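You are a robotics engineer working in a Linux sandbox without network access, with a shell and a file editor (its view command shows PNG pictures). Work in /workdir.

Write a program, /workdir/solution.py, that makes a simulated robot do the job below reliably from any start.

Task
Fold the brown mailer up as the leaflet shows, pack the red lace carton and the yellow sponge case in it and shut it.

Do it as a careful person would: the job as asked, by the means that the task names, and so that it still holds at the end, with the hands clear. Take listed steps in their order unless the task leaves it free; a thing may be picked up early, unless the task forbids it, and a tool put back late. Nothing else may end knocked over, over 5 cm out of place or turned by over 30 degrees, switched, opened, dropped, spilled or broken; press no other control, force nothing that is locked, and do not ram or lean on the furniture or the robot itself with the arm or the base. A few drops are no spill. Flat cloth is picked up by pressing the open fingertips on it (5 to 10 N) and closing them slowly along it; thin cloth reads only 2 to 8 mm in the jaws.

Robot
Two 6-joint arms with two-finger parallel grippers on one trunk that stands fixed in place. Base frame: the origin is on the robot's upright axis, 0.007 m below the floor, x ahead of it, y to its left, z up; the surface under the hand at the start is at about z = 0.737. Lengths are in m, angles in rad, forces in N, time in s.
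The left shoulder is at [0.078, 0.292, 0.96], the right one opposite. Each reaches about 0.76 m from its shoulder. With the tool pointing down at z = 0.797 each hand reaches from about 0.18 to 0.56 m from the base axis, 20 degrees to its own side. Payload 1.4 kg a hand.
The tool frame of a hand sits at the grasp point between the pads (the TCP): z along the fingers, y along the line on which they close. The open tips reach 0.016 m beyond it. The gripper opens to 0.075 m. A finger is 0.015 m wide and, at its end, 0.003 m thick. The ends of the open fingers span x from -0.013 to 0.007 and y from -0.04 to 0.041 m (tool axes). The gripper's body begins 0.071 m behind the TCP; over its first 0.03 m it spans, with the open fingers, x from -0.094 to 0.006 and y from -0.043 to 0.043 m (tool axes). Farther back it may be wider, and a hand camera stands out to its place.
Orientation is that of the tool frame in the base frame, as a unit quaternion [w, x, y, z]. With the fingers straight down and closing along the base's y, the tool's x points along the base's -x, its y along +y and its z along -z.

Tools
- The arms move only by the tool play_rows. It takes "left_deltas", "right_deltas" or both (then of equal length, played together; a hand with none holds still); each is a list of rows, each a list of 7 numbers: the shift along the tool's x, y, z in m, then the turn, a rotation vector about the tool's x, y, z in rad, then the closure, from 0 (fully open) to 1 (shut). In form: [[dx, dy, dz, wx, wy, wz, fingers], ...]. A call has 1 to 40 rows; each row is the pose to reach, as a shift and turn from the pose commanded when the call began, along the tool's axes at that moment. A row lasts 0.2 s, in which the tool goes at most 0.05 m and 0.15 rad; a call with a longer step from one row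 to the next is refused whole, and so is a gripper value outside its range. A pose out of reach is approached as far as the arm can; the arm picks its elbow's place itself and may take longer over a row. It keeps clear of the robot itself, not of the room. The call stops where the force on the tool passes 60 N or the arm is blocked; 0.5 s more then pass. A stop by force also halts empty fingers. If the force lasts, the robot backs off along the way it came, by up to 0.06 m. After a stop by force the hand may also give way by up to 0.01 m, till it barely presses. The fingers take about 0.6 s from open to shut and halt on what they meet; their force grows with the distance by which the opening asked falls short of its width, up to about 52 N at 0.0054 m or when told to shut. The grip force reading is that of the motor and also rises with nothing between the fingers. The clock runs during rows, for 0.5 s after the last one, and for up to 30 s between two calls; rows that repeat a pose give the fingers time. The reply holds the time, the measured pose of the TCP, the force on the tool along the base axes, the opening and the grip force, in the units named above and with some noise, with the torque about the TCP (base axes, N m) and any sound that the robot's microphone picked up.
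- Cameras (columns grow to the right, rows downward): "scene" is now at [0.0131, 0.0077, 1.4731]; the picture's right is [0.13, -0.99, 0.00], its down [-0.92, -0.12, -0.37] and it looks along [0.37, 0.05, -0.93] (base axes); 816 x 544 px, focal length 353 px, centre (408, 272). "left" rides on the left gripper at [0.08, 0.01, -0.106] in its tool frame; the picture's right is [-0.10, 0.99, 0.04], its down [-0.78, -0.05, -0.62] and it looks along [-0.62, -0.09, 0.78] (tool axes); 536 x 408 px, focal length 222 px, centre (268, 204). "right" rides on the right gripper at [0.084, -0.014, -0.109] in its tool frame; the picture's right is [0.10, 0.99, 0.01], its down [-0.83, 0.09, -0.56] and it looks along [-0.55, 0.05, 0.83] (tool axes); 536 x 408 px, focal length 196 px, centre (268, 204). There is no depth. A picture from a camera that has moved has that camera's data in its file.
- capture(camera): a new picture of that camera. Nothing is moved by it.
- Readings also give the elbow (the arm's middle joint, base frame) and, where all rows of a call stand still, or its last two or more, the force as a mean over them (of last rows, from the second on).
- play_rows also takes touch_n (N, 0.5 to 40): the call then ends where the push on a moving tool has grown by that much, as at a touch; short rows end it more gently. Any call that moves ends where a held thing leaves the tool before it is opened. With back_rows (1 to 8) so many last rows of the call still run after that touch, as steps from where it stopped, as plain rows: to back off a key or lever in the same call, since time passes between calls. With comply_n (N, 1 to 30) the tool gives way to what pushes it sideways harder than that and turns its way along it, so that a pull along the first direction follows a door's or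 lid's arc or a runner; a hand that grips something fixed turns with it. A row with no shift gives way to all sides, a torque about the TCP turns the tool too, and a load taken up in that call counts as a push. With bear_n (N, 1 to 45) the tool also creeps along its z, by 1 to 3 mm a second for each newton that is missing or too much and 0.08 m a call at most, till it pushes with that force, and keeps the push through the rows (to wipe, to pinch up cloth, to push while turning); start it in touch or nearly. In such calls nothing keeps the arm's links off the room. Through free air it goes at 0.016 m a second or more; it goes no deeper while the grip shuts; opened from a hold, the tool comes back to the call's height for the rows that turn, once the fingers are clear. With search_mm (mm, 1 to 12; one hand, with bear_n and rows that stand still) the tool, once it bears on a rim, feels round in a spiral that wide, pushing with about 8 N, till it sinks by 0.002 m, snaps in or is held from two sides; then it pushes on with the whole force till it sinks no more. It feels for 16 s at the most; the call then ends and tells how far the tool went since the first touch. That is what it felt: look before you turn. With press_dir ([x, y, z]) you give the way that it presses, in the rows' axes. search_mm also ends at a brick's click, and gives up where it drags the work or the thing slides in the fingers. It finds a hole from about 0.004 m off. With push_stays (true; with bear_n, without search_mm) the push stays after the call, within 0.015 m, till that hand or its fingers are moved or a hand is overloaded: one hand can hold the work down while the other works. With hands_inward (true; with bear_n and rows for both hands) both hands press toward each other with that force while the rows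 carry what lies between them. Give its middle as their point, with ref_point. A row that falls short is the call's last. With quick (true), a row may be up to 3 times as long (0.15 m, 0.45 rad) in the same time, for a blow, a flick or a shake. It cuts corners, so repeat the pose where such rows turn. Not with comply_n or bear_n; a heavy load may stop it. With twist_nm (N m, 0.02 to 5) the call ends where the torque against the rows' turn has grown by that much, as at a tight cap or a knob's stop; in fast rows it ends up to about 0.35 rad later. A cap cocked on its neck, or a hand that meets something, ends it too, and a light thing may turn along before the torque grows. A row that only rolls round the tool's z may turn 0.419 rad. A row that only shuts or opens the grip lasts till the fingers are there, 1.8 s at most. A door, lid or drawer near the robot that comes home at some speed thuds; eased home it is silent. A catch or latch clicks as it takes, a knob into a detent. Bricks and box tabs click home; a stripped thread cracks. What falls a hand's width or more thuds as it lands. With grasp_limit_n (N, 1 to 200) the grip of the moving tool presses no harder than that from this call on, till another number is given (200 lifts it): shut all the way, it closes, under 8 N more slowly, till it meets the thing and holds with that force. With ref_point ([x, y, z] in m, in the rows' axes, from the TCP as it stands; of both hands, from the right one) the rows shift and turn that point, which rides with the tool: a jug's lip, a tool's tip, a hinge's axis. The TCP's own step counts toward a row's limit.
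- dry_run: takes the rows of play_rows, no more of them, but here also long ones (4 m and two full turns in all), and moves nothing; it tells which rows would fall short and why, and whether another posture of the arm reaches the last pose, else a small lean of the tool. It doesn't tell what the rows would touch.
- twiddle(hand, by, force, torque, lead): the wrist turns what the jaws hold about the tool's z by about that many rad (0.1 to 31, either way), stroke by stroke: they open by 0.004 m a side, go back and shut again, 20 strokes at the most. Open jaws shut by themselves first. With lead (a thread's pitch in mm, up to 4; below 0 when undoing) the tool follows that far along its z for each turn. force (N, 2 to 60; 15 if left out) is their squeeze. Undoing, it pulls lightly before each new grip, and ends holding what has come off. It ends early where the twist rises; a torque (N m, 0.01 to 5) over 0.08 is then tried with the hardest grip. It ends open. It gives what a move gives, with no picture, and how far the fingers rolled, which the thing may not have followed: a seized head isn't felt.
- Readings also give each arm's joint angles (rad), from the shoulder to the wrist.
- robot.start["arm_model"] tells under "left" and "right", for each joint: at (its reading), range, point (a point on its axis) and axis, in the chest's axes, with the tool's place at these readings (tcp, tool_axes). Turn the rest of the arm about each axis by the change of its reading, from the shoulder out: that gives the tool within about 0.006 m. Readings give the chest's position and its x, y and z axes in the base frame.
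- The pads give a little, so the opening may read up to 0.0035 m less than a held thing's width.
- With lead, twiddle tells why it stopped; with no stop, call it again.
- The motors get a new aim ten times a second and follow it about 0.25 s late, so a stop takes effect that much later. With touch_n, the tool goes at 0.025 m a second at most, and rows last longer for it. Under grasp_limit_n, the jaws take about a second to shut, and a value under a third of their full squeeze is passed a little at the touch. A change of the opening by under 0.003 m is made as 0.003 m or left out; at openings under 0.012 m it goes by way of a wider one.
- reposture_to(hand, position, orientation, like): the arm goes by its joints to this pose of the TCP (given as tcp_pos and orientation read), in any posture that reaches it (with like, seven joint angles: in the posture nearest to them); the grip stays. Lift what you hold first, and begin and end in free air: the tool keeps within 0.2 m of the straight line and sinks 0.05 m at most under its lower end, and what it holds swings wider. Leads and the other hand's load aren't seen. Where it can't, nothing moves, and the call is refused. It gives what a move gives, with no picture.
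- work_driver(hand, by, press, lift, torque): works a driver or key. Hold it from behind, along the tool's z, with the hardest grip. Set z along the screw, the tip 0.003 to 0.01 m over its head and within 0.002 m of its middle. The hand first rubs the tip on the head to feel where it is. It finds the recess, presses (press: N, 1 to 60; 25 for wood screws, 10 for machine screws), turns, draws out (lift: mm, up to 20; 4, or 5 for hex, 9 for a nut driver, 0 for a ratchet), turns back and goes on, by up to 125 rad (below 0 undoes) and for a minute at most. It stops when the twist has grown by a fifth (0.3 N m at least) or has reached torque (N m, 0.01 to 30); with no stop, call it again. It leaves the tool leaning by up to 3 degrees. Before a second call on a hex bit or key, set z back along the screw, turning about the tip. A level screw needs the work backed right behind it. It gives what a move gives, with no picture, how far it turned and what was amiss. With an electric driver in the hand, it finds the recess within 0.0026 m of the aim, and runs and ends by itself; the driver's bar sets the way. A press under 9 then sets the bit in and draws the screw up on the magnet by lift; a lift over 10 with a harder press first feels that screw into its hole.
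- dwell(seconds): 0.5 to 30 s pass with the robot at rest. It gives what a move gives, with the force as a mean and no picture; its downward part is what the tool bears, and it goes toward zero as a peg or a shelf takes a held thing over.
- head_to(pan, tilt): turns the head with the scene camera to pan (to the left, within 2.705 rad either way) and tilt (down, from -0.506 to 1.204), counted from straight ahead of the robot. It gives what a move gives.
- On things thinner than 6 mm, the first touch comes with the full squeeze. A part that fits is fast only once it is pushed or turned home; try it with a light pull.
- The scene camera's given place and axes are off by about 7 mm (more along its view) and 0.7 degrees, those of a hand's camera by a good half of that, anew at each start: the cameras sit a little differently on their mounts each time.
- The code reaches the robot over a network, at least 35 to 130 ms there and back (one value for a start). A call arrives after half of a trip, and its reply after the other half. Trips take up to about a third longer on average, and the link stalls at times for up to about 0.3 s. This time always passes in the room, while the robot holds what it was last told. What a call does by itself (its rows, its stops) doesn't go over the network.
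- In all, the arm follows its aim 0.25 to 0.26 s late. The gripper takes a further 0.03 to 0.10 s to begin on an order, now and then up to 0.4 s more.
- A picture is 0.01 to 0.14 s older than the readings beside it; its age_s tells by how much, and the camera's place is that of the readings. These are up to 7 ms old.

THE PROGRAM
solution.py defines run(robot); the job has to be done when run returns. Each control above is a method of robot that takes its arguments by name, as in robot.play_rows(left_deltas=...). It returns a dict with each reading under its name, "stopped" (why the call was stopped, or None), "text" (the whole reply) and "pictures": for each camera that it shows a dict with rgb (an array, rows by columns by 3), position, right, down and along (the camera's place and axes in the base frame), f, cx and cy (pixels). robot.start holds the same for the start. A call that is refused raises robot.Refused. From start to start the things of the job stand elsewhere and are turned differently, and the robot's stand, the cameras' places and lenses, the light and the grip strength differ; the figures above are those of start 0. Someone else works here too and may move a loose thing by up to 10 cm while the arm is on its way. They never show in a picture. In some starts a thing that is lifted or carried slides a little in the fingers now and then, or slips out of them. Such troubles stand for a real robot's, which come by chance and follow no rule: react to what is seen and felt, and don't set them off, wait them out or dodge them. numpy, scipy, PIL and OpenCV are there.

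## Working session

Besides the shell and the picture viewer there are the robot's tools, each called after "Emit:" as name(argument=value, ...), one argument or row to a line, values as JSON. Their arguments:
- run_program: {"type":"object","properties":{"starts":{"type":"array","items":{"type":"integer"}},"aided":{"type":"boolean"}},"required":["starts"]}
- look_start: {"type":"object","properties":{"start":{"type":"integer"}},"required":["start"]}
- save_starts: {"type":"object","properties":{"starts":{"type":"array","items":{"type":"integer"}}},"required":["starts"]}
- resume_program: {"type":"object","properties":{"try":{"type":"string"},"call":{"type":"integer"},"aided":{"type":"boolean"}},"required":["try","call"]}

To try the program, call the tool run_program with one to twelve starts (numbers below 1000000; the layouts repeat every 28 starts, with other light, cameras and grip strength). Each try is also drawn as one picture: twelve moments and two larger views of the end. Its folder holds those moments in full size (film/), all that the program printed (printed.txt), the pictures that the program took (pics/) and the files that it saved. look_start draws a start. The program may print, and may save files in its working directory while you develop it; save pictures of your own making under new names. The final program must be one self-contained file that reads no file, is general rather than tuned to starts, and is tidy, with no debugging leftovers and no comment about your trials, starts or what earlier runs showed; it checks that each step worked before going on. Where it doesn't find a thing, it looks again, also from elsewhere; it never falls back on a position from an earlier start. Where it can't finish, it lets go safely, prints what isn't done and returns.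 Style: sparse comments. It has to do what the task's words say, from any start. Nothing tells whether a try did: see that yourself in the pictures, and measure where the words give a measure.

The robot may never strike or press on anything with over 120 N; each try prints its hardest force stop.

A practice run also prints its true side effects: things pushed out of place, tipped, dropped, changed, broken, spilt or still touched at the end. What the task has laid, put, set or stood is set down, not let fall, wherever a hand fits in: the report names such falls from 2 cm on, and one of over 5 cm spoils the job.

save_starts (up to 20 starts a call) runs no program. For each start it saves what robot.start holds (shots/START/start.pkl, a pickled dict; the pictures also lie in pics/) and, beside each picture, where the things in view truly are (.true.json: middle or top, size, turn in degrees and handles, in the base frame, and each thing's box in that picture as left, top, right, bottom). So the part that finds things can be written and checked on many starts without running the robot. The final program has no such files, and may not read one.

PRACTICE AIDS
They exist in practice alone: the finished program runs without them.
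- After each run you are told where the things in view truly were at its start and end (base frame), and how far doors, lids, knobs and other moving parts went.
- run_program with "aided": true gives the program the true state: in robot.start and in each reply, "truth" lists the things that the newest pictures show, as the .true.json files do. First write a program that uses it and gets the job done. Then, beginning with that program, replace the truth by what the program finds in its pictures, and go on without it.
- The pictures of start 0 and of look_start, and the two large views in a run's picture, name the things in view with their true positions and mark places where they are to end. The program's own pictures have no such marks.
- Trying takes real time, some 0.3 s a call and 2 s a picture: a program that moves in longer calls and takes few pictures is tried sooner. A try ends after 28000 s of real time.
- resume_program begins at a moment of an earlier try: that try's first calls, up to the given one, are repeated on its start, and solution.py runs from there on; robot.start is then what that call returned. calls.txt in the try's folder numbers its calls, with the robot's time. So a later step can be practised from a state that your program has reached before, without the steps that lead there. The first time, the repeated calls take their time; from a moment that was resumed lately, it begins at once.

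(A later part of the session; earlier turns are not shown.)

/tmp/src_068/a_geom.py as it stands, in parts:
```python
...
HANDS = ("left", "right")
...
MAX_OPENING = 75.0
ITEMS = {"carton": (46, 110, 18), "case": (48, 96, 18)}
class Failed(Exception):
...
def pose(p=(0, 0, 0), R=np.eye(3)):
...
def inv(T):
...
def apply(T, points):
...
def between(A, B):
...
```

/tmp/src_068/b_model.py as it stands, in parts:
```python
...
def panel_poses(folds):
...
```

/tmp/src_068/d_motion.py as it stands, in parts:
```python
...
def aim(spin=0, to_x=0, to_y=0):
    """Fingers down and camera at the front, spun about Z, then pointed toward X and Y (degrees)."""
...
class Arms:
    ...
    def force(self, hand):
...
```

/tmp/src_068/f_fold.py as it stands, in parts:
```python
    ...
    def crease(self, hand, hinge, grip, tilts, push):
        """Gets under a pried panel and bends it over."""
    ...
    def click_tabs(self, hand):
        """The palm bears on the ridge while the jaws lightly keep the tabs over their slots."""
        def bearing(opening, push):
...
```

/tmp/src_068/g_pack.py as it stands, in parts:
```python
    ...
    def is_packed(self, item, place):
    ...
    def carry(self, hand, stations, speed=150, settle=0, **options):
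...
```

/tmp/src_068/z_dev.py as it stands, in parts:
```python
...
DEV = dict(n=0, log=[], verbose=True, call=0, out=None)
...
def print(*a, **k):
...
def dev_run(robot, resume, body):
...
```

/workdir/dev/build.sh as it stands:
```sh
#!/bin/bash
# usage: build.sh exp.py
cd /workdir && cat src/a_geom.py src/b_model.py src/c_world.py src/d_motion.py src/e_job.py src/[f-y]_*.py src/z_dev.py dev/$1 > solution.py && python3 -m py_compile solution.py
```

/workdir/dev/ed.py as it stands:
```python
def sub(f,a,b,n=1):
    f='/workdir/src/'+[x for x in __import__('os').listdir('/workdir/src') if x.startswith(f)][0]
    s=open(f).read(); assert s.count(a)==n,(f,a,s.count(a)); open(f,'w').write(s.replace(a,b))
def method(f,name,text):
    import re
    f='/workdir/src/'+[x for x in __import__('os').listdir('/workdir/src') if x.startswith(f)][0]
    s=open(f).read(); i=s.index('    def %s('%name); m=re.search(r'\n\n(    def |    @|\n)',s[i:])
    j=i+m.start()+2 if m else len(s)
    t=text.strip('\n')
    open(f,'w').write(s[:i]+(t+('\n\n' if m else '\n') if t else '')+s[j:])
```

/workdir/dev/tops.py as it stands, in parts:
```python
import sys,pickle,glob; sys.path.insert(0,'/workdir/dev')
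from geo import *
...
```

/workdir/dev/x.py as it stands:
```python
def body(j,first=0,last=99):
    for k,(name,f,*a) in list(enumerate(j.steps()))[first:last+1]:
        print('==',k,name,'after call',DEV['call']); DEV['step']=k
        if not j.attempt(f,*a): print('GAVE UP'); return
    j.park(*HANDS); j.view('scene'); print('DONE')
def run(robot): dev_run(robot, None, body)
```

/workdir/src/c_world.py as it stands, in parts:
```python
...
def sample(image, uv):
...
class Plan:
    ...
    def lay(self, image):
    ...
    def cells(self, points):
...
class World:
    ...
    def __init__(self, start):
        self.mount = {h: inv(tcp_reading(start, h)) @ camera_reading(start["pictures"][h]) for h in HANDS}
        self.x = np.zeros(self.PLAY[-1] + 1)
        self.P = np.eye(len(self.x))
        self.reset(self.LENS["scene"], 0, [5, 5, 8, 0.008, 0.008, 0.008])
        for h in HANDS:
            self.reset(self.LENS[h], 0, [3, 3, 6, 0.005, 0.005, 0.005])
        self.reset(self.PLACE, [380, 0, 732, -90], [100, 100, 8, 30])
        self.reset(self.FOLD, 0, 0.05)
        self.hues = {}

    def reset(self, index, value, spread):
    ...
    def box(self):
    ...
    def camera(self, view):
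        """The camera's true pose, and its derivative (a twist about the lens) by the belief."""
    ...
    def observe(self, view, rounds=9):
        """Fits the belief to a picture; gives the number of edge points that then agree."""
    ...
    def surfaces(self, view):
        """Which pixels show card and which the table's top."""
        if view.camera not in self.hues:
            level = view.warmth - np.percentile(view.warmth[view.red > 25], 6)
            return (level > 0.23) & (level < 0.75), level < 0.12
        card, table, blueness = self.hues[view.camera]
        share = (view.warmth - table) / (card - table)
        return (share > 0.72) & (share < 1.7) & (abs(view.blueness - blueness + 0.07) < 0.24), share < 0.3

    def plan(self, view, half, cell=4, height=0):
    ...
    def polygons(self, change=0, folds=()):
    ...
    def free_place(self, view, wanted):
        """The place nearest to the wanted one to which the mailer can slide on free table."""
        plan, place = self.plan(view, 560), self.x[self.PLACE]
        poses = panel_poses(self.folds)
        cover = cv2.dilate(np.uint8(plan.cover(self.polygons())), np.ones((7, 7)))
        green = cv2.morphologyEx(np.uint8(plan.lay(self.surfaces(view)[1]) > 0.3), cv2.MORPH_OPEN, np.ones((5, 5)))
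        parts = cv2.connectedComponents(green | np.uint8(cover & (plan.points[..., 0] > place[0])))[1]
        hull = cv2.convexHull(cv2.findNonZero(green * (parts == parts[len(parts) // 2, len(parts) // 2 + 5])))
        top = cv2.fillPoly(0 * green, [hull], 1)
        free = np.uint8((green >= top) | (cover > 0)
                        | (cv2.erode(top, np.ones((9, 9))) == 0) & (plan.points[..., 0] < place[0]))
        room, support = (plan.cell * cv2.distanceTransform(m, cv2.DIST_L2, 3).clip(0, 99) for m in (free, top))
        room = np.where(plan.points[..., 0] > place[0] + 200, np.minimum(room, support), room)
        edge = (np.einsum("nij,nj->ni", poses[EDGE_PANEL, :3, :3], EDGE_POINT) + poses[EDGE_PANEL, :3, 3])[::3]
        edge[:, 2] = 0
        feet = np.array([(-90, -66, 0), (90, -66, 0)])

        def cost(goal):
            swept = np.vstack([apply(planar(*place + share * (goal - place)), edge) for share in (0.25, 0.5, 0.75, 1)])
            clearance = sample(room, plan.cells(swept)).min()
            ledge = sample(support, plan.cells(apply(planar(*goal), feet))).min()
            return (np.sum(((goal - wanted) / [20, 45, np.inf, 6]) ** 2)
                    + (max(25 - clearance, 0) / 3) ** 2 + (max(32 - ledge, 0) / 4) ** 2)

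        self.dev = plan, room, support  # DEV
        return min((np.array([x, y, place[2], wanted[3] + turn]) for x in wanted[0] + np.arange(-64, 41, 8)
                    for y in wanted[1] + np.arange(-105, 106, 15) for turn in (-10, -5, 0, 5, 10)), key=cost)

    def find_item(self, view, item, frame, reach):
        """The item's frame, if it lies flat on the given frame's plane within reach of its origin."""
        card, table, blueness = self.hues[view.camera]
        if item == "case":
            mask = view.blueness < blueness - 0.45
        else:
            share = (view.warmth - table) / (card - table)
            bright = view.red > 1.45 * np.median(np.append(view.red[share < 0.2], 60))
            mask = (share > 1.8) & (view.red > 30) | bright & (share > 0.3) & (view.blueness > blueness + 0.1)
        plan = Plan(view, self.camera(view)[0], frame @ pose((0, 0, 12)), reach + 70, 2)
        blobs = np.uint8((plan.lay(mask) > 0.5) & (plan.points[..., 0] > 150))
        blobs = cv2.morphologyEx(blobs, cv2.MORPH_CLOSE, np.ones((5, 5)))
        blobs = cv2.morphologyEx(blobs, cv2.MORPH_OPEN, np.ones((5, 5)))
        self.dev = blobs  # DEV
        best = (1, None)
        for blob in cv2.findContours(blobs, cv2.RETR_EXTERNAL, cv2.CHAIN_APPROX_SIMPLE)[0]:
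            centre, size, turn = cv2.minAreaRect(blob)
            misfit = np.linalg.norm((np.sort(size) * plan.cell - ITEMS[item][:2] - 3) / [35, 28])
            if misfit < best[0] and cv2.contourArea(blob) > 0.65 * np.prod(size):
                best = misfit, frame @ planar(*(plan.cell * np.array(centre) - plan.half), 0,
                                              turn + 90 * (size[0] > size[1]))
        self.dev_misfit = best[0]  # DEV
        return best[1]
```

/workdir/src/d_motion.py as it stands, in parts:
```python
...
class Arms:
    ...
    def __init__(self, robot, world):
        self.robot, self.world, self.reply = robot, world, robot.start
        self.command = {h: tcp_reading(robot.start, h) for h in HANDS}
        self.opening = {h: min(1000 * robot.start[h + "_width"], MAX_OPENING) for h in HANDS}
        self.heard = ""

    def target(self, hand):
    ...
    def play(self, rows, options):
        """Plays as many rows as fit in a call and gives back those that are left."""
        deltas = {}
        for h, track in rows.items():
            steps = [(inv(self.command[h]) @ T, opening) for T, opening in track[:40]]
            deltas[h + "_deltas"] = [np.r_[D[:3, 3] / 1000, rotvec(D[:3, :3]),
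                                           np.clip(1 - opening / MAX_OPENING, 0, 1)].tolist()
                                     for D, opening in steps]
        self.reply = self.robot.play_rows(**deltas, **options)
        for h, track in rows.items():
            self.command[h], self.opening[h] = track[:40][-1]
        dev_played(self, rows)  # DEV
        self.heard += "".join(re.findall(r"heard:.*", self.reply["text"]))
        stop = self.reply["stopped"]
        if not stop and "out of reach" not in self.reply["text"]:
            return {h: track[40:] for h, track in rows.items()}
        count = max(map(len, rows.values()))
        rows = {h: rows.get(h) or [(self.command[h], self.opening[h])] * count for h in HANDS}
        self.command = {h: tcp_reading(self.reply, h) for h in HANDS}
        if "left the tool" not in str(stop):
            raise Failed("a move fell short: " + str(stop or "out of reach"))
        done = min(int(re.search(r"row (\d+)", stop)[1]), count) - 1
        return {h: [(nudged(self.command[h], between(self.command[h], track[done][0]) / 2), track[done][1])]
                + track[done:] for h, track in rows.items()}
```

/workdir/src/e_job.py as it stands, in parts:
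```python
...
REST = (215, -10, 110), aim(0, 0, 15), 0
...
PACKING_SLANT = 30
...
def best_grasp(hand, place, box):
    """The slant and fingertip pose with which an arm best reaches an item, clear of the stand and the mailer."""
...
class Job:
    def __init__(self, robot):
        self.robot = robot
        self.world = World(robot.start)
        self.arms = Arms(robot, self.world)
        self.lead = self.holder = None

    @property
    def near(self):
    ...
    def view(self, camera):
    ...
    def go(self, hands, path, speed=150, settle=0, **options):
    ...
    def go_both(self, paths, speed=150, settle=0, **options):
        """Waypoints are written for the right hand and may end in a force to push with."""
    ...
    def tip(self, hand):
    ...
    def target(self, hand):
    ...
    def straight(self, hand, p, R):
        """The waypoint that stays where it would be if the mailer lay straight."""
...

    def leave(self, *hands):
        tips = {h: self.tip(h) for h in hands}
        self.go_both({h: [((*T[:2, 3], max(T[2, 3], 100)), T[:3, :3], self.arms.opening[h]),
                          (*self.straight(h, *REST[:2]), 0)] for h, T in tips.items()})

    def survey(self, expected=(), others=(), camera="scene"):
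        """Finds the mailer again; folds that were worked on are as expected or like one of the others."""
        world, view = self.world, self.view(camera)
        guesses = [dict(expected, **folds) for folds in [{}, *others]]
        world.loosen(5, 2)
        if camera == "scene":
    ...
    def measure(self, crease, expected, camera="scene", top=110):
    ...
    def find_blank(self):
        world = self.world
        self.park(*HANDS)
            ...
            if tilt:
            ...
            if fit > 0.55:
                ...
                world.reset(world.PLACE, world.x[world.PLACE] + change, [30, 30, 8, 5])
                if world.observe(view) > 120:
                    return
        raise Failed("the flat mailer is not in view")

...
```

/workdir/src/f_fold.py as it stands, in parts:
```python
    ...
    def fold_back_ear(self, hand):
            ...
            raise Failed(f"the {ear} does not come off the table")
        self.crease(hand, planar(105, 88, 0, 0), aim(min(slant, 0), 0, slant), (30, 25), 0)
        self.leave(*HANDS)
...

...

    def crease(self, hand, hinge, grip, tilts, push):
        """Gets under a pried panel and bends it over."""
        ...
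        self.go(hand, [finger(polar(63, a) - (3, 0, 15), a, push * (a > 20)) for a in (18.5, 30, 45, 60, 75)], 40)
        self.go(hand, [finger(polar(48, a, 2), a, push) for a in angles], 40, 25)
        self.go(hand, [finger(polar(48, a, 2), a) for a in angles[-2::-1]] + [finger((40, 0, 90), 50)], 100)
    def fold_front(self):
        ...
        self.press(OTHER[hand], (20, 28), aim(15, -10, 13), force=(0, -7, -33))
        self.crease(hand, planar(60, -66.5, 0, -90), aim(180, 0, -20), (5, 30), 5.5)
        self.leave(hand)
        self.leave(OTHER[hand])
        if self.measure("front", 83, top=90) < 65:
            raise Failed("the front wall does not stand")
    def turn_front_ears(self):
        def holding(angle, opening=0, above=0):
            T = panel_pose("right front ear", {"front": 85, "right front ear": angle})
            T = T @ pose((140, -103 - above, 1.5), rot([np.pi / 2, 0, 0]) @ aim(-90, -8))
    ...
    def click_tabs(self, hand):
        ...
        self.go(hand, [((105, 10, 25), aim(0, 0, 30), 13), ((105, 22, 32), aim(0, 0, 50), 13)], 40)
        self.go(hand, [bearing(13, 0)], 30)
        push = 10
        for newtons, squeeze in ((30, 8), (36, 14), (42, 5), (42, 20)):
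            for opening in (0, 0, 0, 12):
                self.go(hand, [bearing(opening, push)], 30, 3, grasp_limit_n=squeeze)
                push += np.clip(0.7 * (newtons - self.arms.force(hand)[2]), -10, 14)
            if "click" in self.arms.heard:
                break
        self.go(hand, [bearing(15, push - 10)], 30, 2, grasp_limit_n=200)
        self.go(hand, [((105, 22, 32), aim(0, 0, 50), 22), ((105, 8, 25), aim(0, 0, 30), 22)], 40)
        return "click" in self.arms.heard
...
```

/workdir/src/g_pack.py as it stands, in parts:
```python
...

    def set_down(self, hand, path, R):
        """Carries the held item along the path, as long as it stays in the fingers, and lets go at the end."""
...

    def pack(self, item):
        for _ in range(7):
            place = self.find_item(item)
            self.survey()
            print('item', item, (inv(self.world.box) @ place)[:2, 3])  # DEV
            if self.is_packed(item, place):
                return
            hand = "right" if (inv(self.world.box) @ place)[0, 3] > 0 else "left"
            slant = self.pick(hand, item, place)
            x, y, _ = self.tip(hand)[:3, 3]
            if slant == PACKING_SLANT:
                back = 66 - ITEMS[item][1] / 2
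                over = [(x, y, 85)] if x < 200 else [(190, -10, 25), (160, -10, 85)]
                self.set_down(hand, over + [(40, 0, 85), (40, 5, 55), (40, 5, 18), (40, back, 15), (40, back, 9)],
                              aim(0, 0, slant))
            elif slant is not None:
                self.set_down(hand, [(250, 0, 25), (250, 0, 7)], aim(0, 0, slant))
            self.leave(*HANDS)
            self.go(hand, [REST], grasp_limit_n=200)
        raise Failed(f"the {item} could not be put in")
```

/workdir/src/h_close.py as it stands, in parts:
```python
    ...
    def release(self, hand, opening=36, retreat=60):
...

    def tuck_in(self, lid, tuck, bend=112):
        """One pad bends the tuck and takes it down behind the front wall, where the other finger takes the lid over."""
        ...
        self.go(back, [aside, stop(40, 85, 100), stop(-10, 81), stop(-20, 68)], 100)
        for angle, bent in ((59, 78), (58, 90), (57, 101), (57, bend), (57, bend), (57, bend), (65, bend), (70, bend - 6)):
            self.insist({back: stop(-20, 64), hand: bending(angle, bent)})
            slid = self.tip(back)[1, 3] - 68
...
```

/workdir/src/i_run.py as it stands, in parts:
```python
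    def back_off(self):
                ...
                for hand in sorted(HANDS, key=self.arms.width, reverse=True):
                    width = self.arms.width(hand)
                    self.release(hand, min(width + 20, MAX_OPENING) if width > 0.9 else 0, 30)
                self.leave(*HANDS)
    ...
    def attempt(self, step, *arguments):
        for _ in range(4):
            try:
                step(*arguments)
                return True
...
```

```bash
cd /workdir && cat > /tmp/e.py <<'EOF'
import sys; sys.path.insert(0,'/workdir/dev')
from ed import *
# tuck
sub('h','def tuck_in(self, lid, tuck, bend=112):','def tuck_in(self, lid, tuck):')
sub('h','''        for angle, bent in ((59, 78), (58, 90), (57, 101), (57, bend), (57, bend), (57, bend), (65, bend), (70, bend - 6)):
''','''        bend = 115 + 4 * self.failures
        for angle, bent in [(59, 80), (58, 92), (57, 104), *[(57, bend)] * 3, (64, bend), (67, bend - 2), (70, bend - 6)]:
''')
sub('i','''        for _ in range(4):
            try:
                step(*arguments)''','''        for self.failures in range(4):
            try:
                step(*arguments)''')
sub('e','        self.lead = self.holder = None\n','        self.lead = self.holder = None\n        self.failures = 0\n')
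sub('i','''                    width = self.arms.width(hand)
                    self.release(hand, min(width + 20, MAX_OPENING) if width > 0.9 else 0, 30)''','''                    width, T = self.arms.width(hand), self.tip(hand)
                    retreat = np.clip(130 - T[0, 3], 30, 150) if T[0, 2] < -0.5 else 30
                    self.release(hand, min(width + 20, MAX_OPENING) if width > 0.9 else 0, retreat)''')
method('e','leave','''
    def leave(self, *hands):
        def way_out(hand):
            T = self.tip(hand)
            (x, y, z), R, opening = T[:3, 3], T[:3, :3], self.arms.opening[hand]
            aside = [((REST[0][0], y, z), R, opening)] if z > 115 and x < 190 else []
            return [((x, y, max(z, 100)), R, opening), *aside, (*self.straight(hand, *REST[:2]), 0)]

        self.go_both({h: way_out(h) for h in hands})
''')
# front wall dwell
sub('f','def crease(self, hand, hinge, grip, tilts, push):','def crease(self, hand, hinge, grip, tilts, push, dwell):')
sub('f','for a in angles], 40, 25)','for a in angles], 40, dwell)')
sub('f','(30, 25), 0)','(30, 25), 0, 25)')
sub('f','(5, 30), 5.5)','(5, 30), 5.5, 75)')
sub('f','self.measure("front", 83, top=90)','self.measure("front", 87, top=90)')
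sub('f','{"front": 85, "right front ear": angle}','{"front": 87, "right front ear": angle}')
# click
sub('f','''        self.go(hand, [bearing(13, 0)], 30)
        push = 10
        for newtons, squeeze in ((30, 8), (36, 14), (42, 5), (42, 20)):
            for opening in (0, 0, 0, 12):
                self.go(hand, [bearing(opening, push)], 30, 3, grasp_limit_n=squeeze)
                push += np.clip(0.7 * (newtons - self.arms.force(hand)[2]), -10, 14)
            if "click" in self.arms.heard:
                break
        self.go(hand, [bearing(15, push - 10)], 30, 2, grasp_limit_n=200)
''','''        push = 20
        for newtons in (28, 34, 38, 38):
            self.go(hand, [bearing(13, 0)], 30)
            self.go(hand, [bearing(0, 0)], 30, 3, grasp_limit_n=14)
            for opening, squeeze in ((0, 14), (0, 14), (0, 4), (12, 14)):
                self.go(hand, [bearing(opening, push)], 30, 3, grasp_limit_n=squeeze)
                push += np.clip(0.6 * (newtons - self.arms.force(hand)[2]), -10, 8)
            if "click" in self.arms.heard:
                break
        self.go(hand, [bearing(15, push - 10)], 30, 2, grasp_limit_n=200)
''')
# table top
sub('c','''        return (share > 0.72) & (share < 1.7) & (abs(view.blueness - blueness + 0.07) < 0.24), share < 0.3
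''','''        card = (share > 0.72) & (share < 1.7) & (abs(view.blueness - blueness + 0.07) < 0.24)
        return card & self.over_table(view), share < 0.3

    def over_table(self, view):
        """Which pixels look toward the table's top."""
        if self.top is None:
            return True
        C, (plan, top) = self.camera(view)[0], self.top
        u, v = np.meshgrid(*map(np.arange, view.size))
        rays = np.c_[(np.c_[u.ravel(), v.ravel()] - view.centre) / view.f, np.ones(u.size)]
        points = apply(C, rays)
        return ((sample(top, plan.cells(points)) > 0) & (points[:, 2] < C[2, 3])).reshape(u.shape)

    def see_table(self, view):
        """Plans of the table's top: what shows of it, what the mailer covers, and all of it."""
        plan = self.plan(view, 560)
        cover = cv2.dilate(np.uint8(plan.cover(self.polygons())), np.ones((7, 7)))
        bare = cv2.morphologyEx(np.uint8(plan.lay(self.surfaces(view)[1]) > 0.3), cv2.MORPH_OPEN, np.ones((5, 5)))
        parts = cv2.connectedComponents(bare | np.uint8(cover & (plan.points[..., 0] > self.box[0, 3])))[1]
        hull = cv2.convexHull(cv2.findNonZero(bare * (parts == parts[len(parts) // 2, len(parts) // 2 + 5])))
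        self.top = plan, cv2.fillPoly(0 * bare, [hull], 1)
        return bare, cover, *self.top
''')
sub('c','''        plan, place = self.plan(view, 560), self.x[self.PLACE]
        poses = panel_poses(self.folds)
        cover = cv2.dilate(np.uint8(plan.cover(self.polygons())), np.ones((7, 7)))
        green = cv2.morphologyEx(np.uint8(plan.lay(self.surfaces(view)[1]) > 0.3), cv2.MORPH_OPEN, np.ones((5, 5)))
        parts = cv2.connectedComponents(green | np.uint8(cover & (plan.points[..., 0] > place[0])))[1]
        hull = cv2.convexHull(cv2.findNonZero(green * (parts == parts[len(parts) // 2, len(parts) // 2 + 5])))
        top = cv2.fillPoly(0 * green, [hull], 1)
        free = np.uint8((green >= top)''','''        place, poses = self.x[self.PLACE], panel_poses(self.folds)
        bare, cover, plan, top = self.see_table(view)
        free = np.uint8((bare >= top)''')
sub('c','        self.hues = {}\n','        self.hues, self.top = {}, None\n')
sub('e','''                if world.observe(view) > 120:
                    return''','''                if world.observe(view) > 120:
                    world.see_table(view)
                    return''')
# items
sub('c','''            bright = view.red > 1.45 * np.median(np.append(view.red[share < 0.2], 60))
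            mask = (share > 1.8) & (view.red > 30) | bright & (share > 0.3) & (view.blueness > blueness + 0.1)''','''            bright = (view.red > 1.45 * np.median(np.append(view.red[share < 0.2], 60))) & (share > 0.3)
            mask = (share > 1.8) & (view.red > 30) | (bright | (view.red > 240)) & (view.blueness > blueness + 0.1)''')
sub('d','''        self.heard = ""
''','''        self.heard, self.slipped = "", False
''')
sub('d','''        done = min(int(re''','''        self.slipped = True
        done = min(int(re''')
method('g','pick','''
    def pick(self, hand, item, place, misses):
        """Lifts the item and gives the fingers' slant. They close to a set width, since a carton may be soft."""
        self.carry(hand, [(pose(place[:3, 3], self.arms.target(hand)[:3, :3]), 160, MAX_OPENING)], 200)
        for _ in range(3):
            self.carry(hand, [(best_grasp(hand, place, self.world.box)[1], 80, MAX_OPENING)], 200, 2)
            seen = self.world.find_item(self.view(hand), item, place, 130)
            if seen is None and not misses:
                return None
            was, place = place, place if seen is None else seen
            if np.linalg.norm(between(was, place)[:3]) < 25:
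                break
        slant, grasp = best_grasp(hand, place, self.world.box)
        width = ITEMS[item][0] - 1.7 - 0.3 * misses if self.world.item_width > 36 else ITEMS[item][2] - 2
        self.carry(hand, [(grasp, 40, MAX_OPENING), (grasp, 0, MAX_OPENING)], 100)
        self.carry(hand, [(grasp, 0, width)], settle=4)
        self.carry(hand, [(grasp, 15, width)], 100)
        return slant
''')
method('g','set_down','''
    def set_down(self, hand, item, path, R):
        """Carries the item along the path, as long as it stays in the fingers, and lets go."""
        width = self.arms.opening[hand]
        for p in path:
            self.arms.slipped = False
            self.go(hand, [(p, R, width)], 120 if p[2] > 15 else 40)
            if self.arms.slipped and p[2] > 18:
                if self.world.find_item(self.view(hand), item, pose(self.arms.tip(hand)[:3, 3] - (0, 0, 8)), 20) is None:
                    break
        self.go(hand, [(p, R, width + 14)], settle=2)
        self.go(hand, [((p[0], p[1] - 15, 100), R, width + 14)], 100)
''')
method('g','pack','''
    def pack(self, item):
        place, misses = np.eye(4), 0
        for _ in range(7):
            was, place = place, self.find_item(item)
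            misses = min(misses + 1, 3) if np.linalg.norm(between(was, place)[:3]) < 20 else 0
            self.survey()
            print('item', item, (inv(self.world.box) @ place)[:2, 3], self.world.item_width)  # DEV
            if self.is_packed(item, place):
                return
            hand = "right" if (inv(self.world.box) @ place)[0, 3] > 0 else "left"
            slant = self.pick(hand, item, place, misses)
            print('item width', self.world.item_width)  # DEV
            x, y, _ = self.tip(hand)[:3, 3]
            if slant == PACKING_SLANT:
                back = 66 - ITEMS[item][1] / 2
                over = [(x, y, 85)] if x < 200 else [(190, -10, 25), (160, -10, 85)]
                down = [(40, 0, 85), (40, 5, 55), (40, 5, 18), (40, back, 15), (40, back, 9)]
                self.set_down(hand, item, over + down, aim(0, 0, slant))
            elif slant is not None:
                self.set_down(hand, item, [(250, 0, 25), (250, 0, 7)], aim(0, 0, slant))
            self.leave(*HANDS)
        raise Failed(f"the {item} could not be put in")
''')
sub('c','''                best = misfit, frame @ planar''','''                self.item_width = min(size) * plan.cell
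                best = misfit, frame @ planar''')
sub('c','self.hues, self.top = {}, None\n','self.hues, self.top, self.item_width = {}, None, 0\n')
EOF
python3 /tmp/e.py && cat > dev/x_g.py <<'EOF'
def run(robot):
    def b(j): print(j.click_tabs('right'))
    dev_run(robot,('072_start1',127),b)
EOF
dev/build.sh x_g.py
```

```text
(no output)
```

Emit:
resume_program(
  try="072_start1",
  call=127,
  aided=true,
)

```text
start 1: the program ran to its end; ended at 330 s after 29 calls; force stops 0; side effects: mailer left back ear is still touched; picture: runs/074_start1/film.png
truly, at the start (base frame, m): brown mailer middle [0.351, -0.013, 0.734], turned -95.0 degrees; red lace carton middle [0.405, 0.379, 0.741], turned 86.0 degrees; brown mailer inside top [0.355, -0.013, 0.735], turned -95.0 degrees; yellow sponge case middle [0.34, -0.344, 0.741], turned -156.0 degrees; brown mailer left wall top middle [0.366, 0.161, 0.734], turned to 0.0 degrees (shut 90.0, open 0.0); brown mailer left outer wall middle [0.363, 0.126, 0.734], turned to 0.0 degrees (shut 90.0, open 0.0); brown mailer left inner wall middle [0.369, 0.195, 0.734], turned to 0.0 degrees (shut 90.0, open 0.0); brown mailer left front ear middle [0.266, 0.129, 0.734], turned to -0.0 degrees (shut 90.0, open 0.0); brown mailer left back ear middle [0.459, 0.113, 0.734], turned to 0.0 degrees (shut 90.0, open 0.0); brown mailer right front ear middle [0.243, -0.139, 0.734], turned to -0.0 degrees (shut 90.0, open 0.0); brown mailer front wall middle [0.254, -0.005, 0.734], turned to 0.0 degrees (shut 90.0, open 0.0); brown mailer back wall middle [0.449, -0.021, 0.734], turned to -0.0 degrees (shut 90.0, open 0.0); brown mailer left lid wing middle [0.557, 0.091, 0.734], turned to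 0.0 degrees (shut 90.0, open 0.0); brown mailer right outer wall middle [0.339, -0.153, 0.734], turned to 0.0 degrees (shut 90.0, open 0.0); brown mailer right wall top middle [0.336, -0.187, 0.734], turned to 0.0 degrees (shut 90.0, open 0.0); brown mailer right inner wall middle [0.333, -0.221, 0.734], turned to 0.0 degrees (shut 90.0, open 0.0)
truly, at the end (base frame, m): brown mailer middle [0.384, 0.0, 0.734], turned -87.0 degrees; red lace carton middle [0.405, 0.379, 0.741], turned 86.0 degrees; brown mailer inside top [0.388, 0.0, 0.735], turned -87.0 degrees; yellow sponge case middle [0.34, -0.344, 0.741], turned -156.0 degrees; brown mailer right outer wall middle [0.39, -0.108, 0.766], turned to 89.5 degrees (shut 90.0, open 0.0); brown mailer right inner wall middle [0.389, -0.101, 0.766], turned to 88.7 degrees (shut 90.0, open 0.0); brown mailer left back ear middle [0.417, 0.108, 0.765], turned to 88.2 degrees (shut 90.0, open 0.0); brown mailer right wall top middle [0.39, -0.105, 0.797], turned to 90.7 degrees (shut 90.0, open 0.0); brown mailer right front ear middle [0.351, -0.107, 0.765], turned to 89.6 degrees (shut 90.0, open 0.0); brown mailer right back ear middle [0.427, -0.103, 0.765], turned to 89.6 degrees (shut 90.0, open 0.0); brown mailer left outer wall middle [0.377, 0.14, 0.734], turned to 0.6 degrees (shut 90.0, open 0.0); brown mailer left front ear middle [0.34, 0.11, 0.765], turned to 76.8 degrees (shut 90.0, open 0.0); brown mailer left wall top middle [0.375, 0.175, 0.735], turned to 0.0 degrees (shut 90.0, open 0.0); brown mailer left lid wing middle [0.45, 0.124, 0.863], turned to 0.2 degrees (shut 90.0, open 0.0); brown mailer left inner wall middle [0.374, 0.209, 0.735], turned to -0.0 degrees (shut 90.0, open 0.0); brown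 mailer back wall middle [0.452, 0.003, 0.765], turned to 87.8 degrees (shut 90.0, open 0.0)
truly, parts that move: brown mailer left wall top turns from 90 (shut) to 0 (open) degrees: 0 at the start, 0 to 0 on the way, 0 at the end; brown mailer left outer wall turns from 90 (shut) to 0 (open) degrees: 0 at the start, 0 to 6 on the way, 0.6 at the end; brown mailer left inner wall turns from 90 (shut) to 0 (open) degrees: 0 at the start, 0 to 0 on the way, -0 at the end; brown mailer left front ear turns from 90 (shut) to 0 (open) degrees: -0 at the start, -41.6 to 148.9 on the way, 76.8 at the end; brown mailer left back ear turns from 90 (shut) to 0 (open) degrees: 0 at the start, 0 to 148.5 on the way, 88.2 at the end; brown mailer right front ear turns from 90 (shut) to 0 (open) degrees: -0 at the start, -41.6 to 147.9 on the way, 89.6 at the end; brown mailer front wall turns from 90 (shut) to 0 (open) degrees: 0 at the start, 0 to 150.3 on the way, 85.5 at the end; brown mailer back wall turns from 90 (shut) to 0 (open) degrees: -0 at the start, -0.5 to 87.9 on the way, 87.8 at the end
```

```bash
cd /workdir && python3 dev/cl.py 074_start1 R 129 160
```

```text
129 op0 w8.1 g59 [104.  11.  23.] F [-4.  4. -1.] 90.4 57.9 121.6 tab [102.    3.2] lean-0 
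130 op13 w13.4 g1 [104.  17.  28.] F [-1.  1. -0.] 90.3 54.2 119.8 tab [96.   3.9] lean1 
131 op13 w13.4 g2 [104.  19.  25.] F [-0. -2.  3.] 90.3 54.6 119.8 tab [96.4  3.8] lean0 
132 op0 w8.7 g15 [106.  19.  25.] F [ 0. -1.  1.] 90.4 58.4 121.0 tab [101.8   3.1] lean-0 
133 op0 w9.0 g15 [107.  18.  22.] F [  2. -12.  21.] 90.4 60.0 119.6 tab [101.9   3. ] lean-0 
134 op0 w9.0 g15 [107.  18.  21.] F [  2. -13.  26.] 90.4 60.5 119.1 tab [101.9   2.9] lean-0 
135 op0 w8.7 g40 [107.  18.  21.] F [  4. -13.  24.] 90.4 60.4 119.2 tab [101.9   2.9] lean-0 
136 op12 w11.8 g1 [106.  16.  18.] F [ 2. -7. 25.] 90.4 68.8 109.2 tab [99.7  2. ] lean0 
137 op13 w11.8 g1 [105.  18.  23.] F [ 1. -1. -2.] 90.0 63.7 113.5 tab [99.   2.7] lean0 
138 op0 w8.7 g36 [106.  18.  23.] F [ 0. -1. -1.] 90.3 63.4 116.4 tab [102.    2.6] lean-0 
139 op0 w8.7 g37 [107.  14.  16.] F [ 2. -9. 28.] 90.4 63.7 116.0 tab [101.9   2.6] lean-0 
140 op0 w8.7 g37 [108.  14.  14.] F [ 1. -8. 30.] 90.3 63.9 115.9 tab [102.    2.6] lean-0 
141 op0 w8.7 g38 [108.  13.  14.] F [  7. -12.  34.] 90.4 64.2 115.6 tab [101.9   2.5] lean-0 
142 op12 w11.8 g0 [108.  13.  13.] F [  2. -10.  32.] 89.8 70.1 107.9 tab [99.6  2. ] lean-0 
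143 op13 w11.8 g1 [105.  18.  22.] F [-2. -2.  0.] 89.9 66.3 110.8 tab [98.8  2.4] lean0 
144 op0 w8.7 g37 [105.  18.  22.] F [-1. -1. -0.] 90.3 66.1 113.8 tab [102.    2.3] lean0 
145 op0 w8.7 g37 [108.  14.  14.] F [ 3. -7. 32.] 90.4 66.7 113.2 tab [101.9   2.2] lean-0 
146 op0 w8.7 g37 [108.  13.  12.] F [  7. -14.  39.] 90.4 67.0 113.0 tab [102.    2.2] lean-0 
147 op0 w8.7 g38 [108.  13.  12.] F [  8. -10.  39.] 90.4 67.2 112.7 tab [101.9   2.2] lean-1 
148 op12 w12.0 g3 [108.  14.  13.] F [ 1. -9. 34.] 89.8 69.8 107.8 tab [99.2  2. ] lean-1 
149 op13 w11.8 g1 [104.  18.  23.] F [ 1.  0. -4.] 89.9 66.5 110.6 tab [98.8  2.4] lean0 
150 op0 w9.0 g11 [105.  18.  22.] F [-1. -0.  2.] 90.2 65.7 114.1 tab [101.9   2.4] lean0 
151 op0 w9.0 g11 [108.  13.  13.] F [  2. -10.  36.] 90.3 69.2 110.8 tab [101.9   2. ] lean-1 
152 op0 w9.2 g12 [109.  13.  12.] F [  2. -13.  36.] 90.3 71.5 108.6 tab [102.    1.7] lean-1 
153 op0 w9.5 g8 [109.  13.  12.] F [ -0. -12.  36.] 90.0 74.7 105.5 tab [102.    1.4] lean-1 
154 op12 w12.9 g0 [107.  13.  10.] F [-1. -7. 29.] 89.7 90.1 90.4 tab [102.1  -0.4] lean-0 click
155 op15 w16.0 g0 [105.  14.  13.] F [-0. -6. 26.] 89.6 91.1 89.3 tab [101.9  -0.5] lean0 
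156 op22 w21.6 g0 [108.   7.  24.] F [ 3. -3.  1.] 89.5 90.7 88.7 tab [100.8  -0.4] lean-0 
```

```bash
cd /workdir && cat > /tmp/e.py <<'EOF'
import sys; sys.path.insert(0,'/workdir/dev')
from ed import *
sub('f','''        for newtons in (28, 34, 38, 38):
            self.go(hand, [bearing(13, 0)], 30)
            self.go(hand, [bearing(0, 0)], 30, 3, grasp_limit_n=14)
            for opening, squeeze in ((0, 14), (0, 14), (0, 4), (12, 14)):
                self.go(hand, [bearing(opening, push)], 30, 3, grasp_limit_n=squeeze)
''','''        for newtons, gap in ((28, 8.2), (33, 8.7), (37, 7.7), (38, 9.1), (38, 8.2), (38, 7.2)):
            self.go(hand, [bearing(15, 0)], 30)
            self.go(hand, [bearing(gap, 0)], 30, 3)
            for opening in (gap, gap, gap, 12.5):
                self.go(hand, [bearing(opening, push)], 30, 3)
''')
sub('f','[bearing(15, push - 10)], 30, 2, grasp_limit_n=200)','[bearing(16, push - 10)], 30, 2)')
EOF
python3 /tmp/e.py && dev/build.sh x_g.py
```

```text
(no output)
```

Emit:
resume_program(
  try="072_start1",
  call=127,
  aided=true,
)

```text
start 1: the program ran to its end; ended at 323 s after 25 calls; force stops 0; side effects: mailer left back ear is still touched; picture: runs/075_start1/film.png
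truly, at the start (base frame, m): brown mailer middle [0.351, -0.013, 0.734], turned -95.0 degrees; red lace carton middle [0.405, 0.379, 0.741], turned 86.0 degrees; brown mailer inside top [0.355, -0.013, 0.735], turned -95.0 degrees; yellow sponge case middle [0.34, -0.344, 0.741], turned -156.0 degrees; brown mailer left wall top middle [0.366, 0.161, 0.734], turned to 0.0 degrees (shut 90.0, open 0.0); brown mailer left outer wall middle [0.363, 0.126, 0.734], turned to 0.0 degrees (shut 90.0, open 0.0); brown mailer left inner wall middle [0.369, 0.195, 0.734], turned to 0.0 degrees (shut 90.0, open 0.0); brown mailer left front ear middle [0.266, 0.129, 0.734], turned to -0.0 degrees (shut 90.0, open 0.0); brown mailer left back ear middle [0.459, 0.113, 0.734], turned to 0.0 degrees (shut 90.0, open 0.0); brown mailer right front ear middle [0.243, -0.139, 0.734], turned to -0.0 degrees (shut 90.0, open 0.0); brown mailer front wall middle [0.254, -0.005, 0.734], turned to 0.0 degrees (shut 90.0, open 0.0); brown mailer back wall middle [0.449, -0.021, 0.734], turned to -0.0 degrees (shut 90.0, open 0.0); brown mailer left lid wing middle [0.557, 0.091, 0.734], turned to 0.0 degrees (shut 90.0, open 0.0); brown mailer right outer wall middle [0.339, -0.153, 0.734], turned to 0.0 degrees (shut 90.0, open 0.0); brown mailer right wall top middle [0.336, -0.187, 0.734], turned to 0.0 degrees (shut 90.0, open 0.0); brown mailer right inner wall middle [0.333, -0.221, 0.734], turned to 0.0 degrees (shut 90.0, open 0.0)
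truly, at the end (base frame, m): brown mailer middle [0.387, 0.002, 0.734], turned -87.0 degrees; red lace carton middle [0.405, 0.379, 0.741], turned 86.0 degrees; brown mailer inside top [0.391, 0.002, 0.735], turned -87.0 degrees; yellow sponge case middle [0.34, -0.344, 0.741], turned -156.0 degrees; brown mailer right outer wall middle [0.394, -0.107, 0.766], turned to 89.6 degrees (shut 90.0, open 0.0); brown mailer right inner wall middle [0.393, -0.1, 0.766], turned to 94.5 degrees (shut 90.0, open 0.0); brown mailer left back ear middle [0.419, 0.109, 0.765], turned to 88.3 degrees (shut 90.0, open 0.0); brown mailer right front ear middle [0.355, -0.106, 0.765], turned to 89.6 degrees (shut 90.0, open 0.0); brown mailer right wall top middle [0.393, -0.103, 0.797], turned to 84.9 degrees (shut 90.0, open 0.0); brown mailer left outer wall middle [0.379, 0.141, 0.734], turned to 0.6 degrees (shut 90.0, open 0.0); brown mailer left front ear middle [0.342, 0.111, 0.765], turned to 76.8 degrees (shut 90.0, open 0.0); brown mailer left wall top middle [0.377, 0.176, 0.734], turned to 0.0 degrees (shut 90.0, open 0.0); brown mailer left lid wing middle [0.452, 0.126, 0.863], turned to 0.2 degrees (shut 90.0, open 0.0); brown mailer left inner wall middle [0.375, 0.21, 0.735], turned to -0.0 degrees (shut 90.0, open 0.0); brown mailer back wall middle [0.455, 0.005, 0.765], turned to 87.9 degrees (shut 90.0, open 0.0); brown mailer front wall middle [0.319, -0.002, 0.765], turned to 87.3 degrees (shut 90.0, open 0.0)
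truly, parts that move: brown mailer left wall top turns from 90 (shut) to 0 (open) degrees: 0 at the start, 0 to 0 on the way, 0 at the end; brown mailer left outer wall turns from 90 (shut) to 0 (open) degrees: 0 at the start, 0 to 0.7 on the way, 0.6 at the end; brown mailer left inner wall turns from 90 (shut) to 0 (open) degrees: 0 at the start, 0 to 0 on the way, -0 at the end; brown mailer left front ear turns from 90 (shut) to 0 (open) degrees: -0 at the start, -0 to 76.8 on the way, 76.8 at the end; brown mailer left back ear turns from 90 (shut) to 0 (open) degrees: 0 at the start, 0 to 90.3 on the way, 88.3 at the end; brown mailer right front ear turns from 90 (shut) to 0 (open) degrees: -0 at the start, -0 to 90 on the way, 89.6 at the end; brown mailer front wall turns from 90 (shut) to 0 (open) degrees: 0 at the start, 0 to 87.3 on the way, 87.3 at the end; brown mailer back wall turns from 90 (shut) to 0 (open) degrees: -0 at the start, -0 to 87.9 on the way, 87.9 at the end
```

```bash
cd /workdir && python3 dev/cl.py 075_start1 R 131 160
```

```text
131 op15 w13.4 g1 [104.  20.  26.] F [-0. -1.  3.] 90.3 54.2 120.2 tab [96.4  3.8] lean-0 
132 op8 w8.4 g50 [105.  20.  26.] F [ 4. -4.  2.] 90.4 57.6 121.9 tab [102.    3.2] lean0 
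133 op8 w8.4 g50 [106.  19.  23.] F [ 4. -8. 23.] 90.4 58.0 121.5 tab [102.    3.2] lean0 
134 op8 w8.4 g50 [106.  19.  23.] F [  3. -10.  27.] 90.4 58.2 121.3 tab [101.9   3.1] lean0 
135 op8 w8.4 g50 [106.  19.  23.] F [  6. -12.  22.] 90.4 58.4 121.1 tab [101.9   3.1] lean0 
136 op12 w12.6 g1 [107.  17.  18.] F [ 1. -4. 22.] 90.4 71.4 108.6 tab [101.9   1.7] lean-0 
137 op15 w15.7 g0 [103.  19.  23.] F [-2.  0.  0.] 89.7 62.7 110.0 tab [94.   3.3] lean0 
138 op9 w9.0 g10 [106.  19.  23.] F [-1.  0. -0.] 90.3 63.2 116.6 tab [102.    2.6] lean0 
139 op9 w9.2 g10 [104.  21.  22.] F [ 1. -1.  4.] 90.1 69.4 110.6 tab [101.9   2. ] lean-0 
140 op9 w8.7 g58 [104.  21.  22.] F [-0. -0.  2.] 90.0 68.9 111.1 tab [102.   2.] lean0 
141 op9 w8.7 g59 [105.  17.  17.] F [-0. -1. 22.] 90.0 68.9 111.2 tab [102.1   2. ] lean0 
142 op9 w8.7 g59 [107.  15.  13.] F [ 1. -1. 26.] 90.0 69.0 111.1 tab [102.1   2. ] lean0 
143 op9 w8.7 g59 [107.  14.  11.] F [ 3. -5. 33.] 90.3 69.2 110.9 tab [102.1   2. ] lean0 
144 op12 w12.9 g1 [106.  15.  12.] F [ 1. -4. 30.] 90.2 69.3 109.2 tab [100.2   2. ] lean0 
145 op15 w15.4 g0 [102.  19.  22.] F [-1.  0. -3.] 89.7 63.9 109.5 tab [94.7  3.1] lean1 
146 op8 w9.0 g12 [104.  19.  22.] F [-2.  0.  0.] 90.2 64.5 115.3 tab [101.9   2.5] lean1 
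147 op8 w9.0 g12 [108.  13.  12.] F [ 1. -9. 34.] 90.3 70.4 109.6 tab [101.9   1.8] lean-0 
148 op8 w9.0 g13 [107.  13.  12.] F [ 1. -9. 35.] 90.2 71.5 108.6 tab [102.    1.7] lean-0 
149 op8 w9.0 g13 [108.  12.  11.] F [  1. -10.  38.] 90.2 72.7 107.4 tab [101.9   1.6] lean-0 
150 op12 w12.0 g0 [107.  12.  10.] F [-1. -7. 29.] 89.5 83.1 96.2 tab [100.7   0.5] lean-0 click
151 op16 w16.0 g0 [104.  14.  13.] F [-3. -5. 26.] 89.5 84.5 94.9 tab [100.8   0.3] lean0 
152 op22 w21.8 g0 [106.   4.  21.] F [ 2. -4.  1.] 89.6 84.9 94.5 tab [100.8   0.3] lean-0 
```

```bash
cd /workdir && cat > /tmp/e.py <<'EOF'
import sys; sys.path.insert(0,'/workdir/dev')
from ed import *
sub('f','''        for newtons, gap in ((28, 8.2), (33, 8.7), (37, 7.7), (38, 9.1), (38, 8.2), (38, 7.2)):
            self.go(hand, [bearing(15, 0)], 30)
            self.go(hand, [bearing(gap, 0)], 30, 3)
            for opening in (gap, gap, gap, 12.5):
''','''        for newtons in (29, 33, 37, 38, 38, 38):
            for _ in range(4):
                self.go(hand, [bearing(17, 0)], 30, 1)
                self.go(hand, [bearing(0, 0)], 30, 3, grasp_limit_n=12)
                if self.arms.reply[hand + "_gripper_force"] < 20:
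                    break
            for opening in (0, 0, 0, 12.5):
''')
sub('f','[bearing(16, push - 10)], 30, 2)','[bearing(16, push + 4)], 30, 3, grasp_limit_n=200)')
EOF
python3 /tmp/e.py && dev/build.sh x.py
```

```text
(no output)
```

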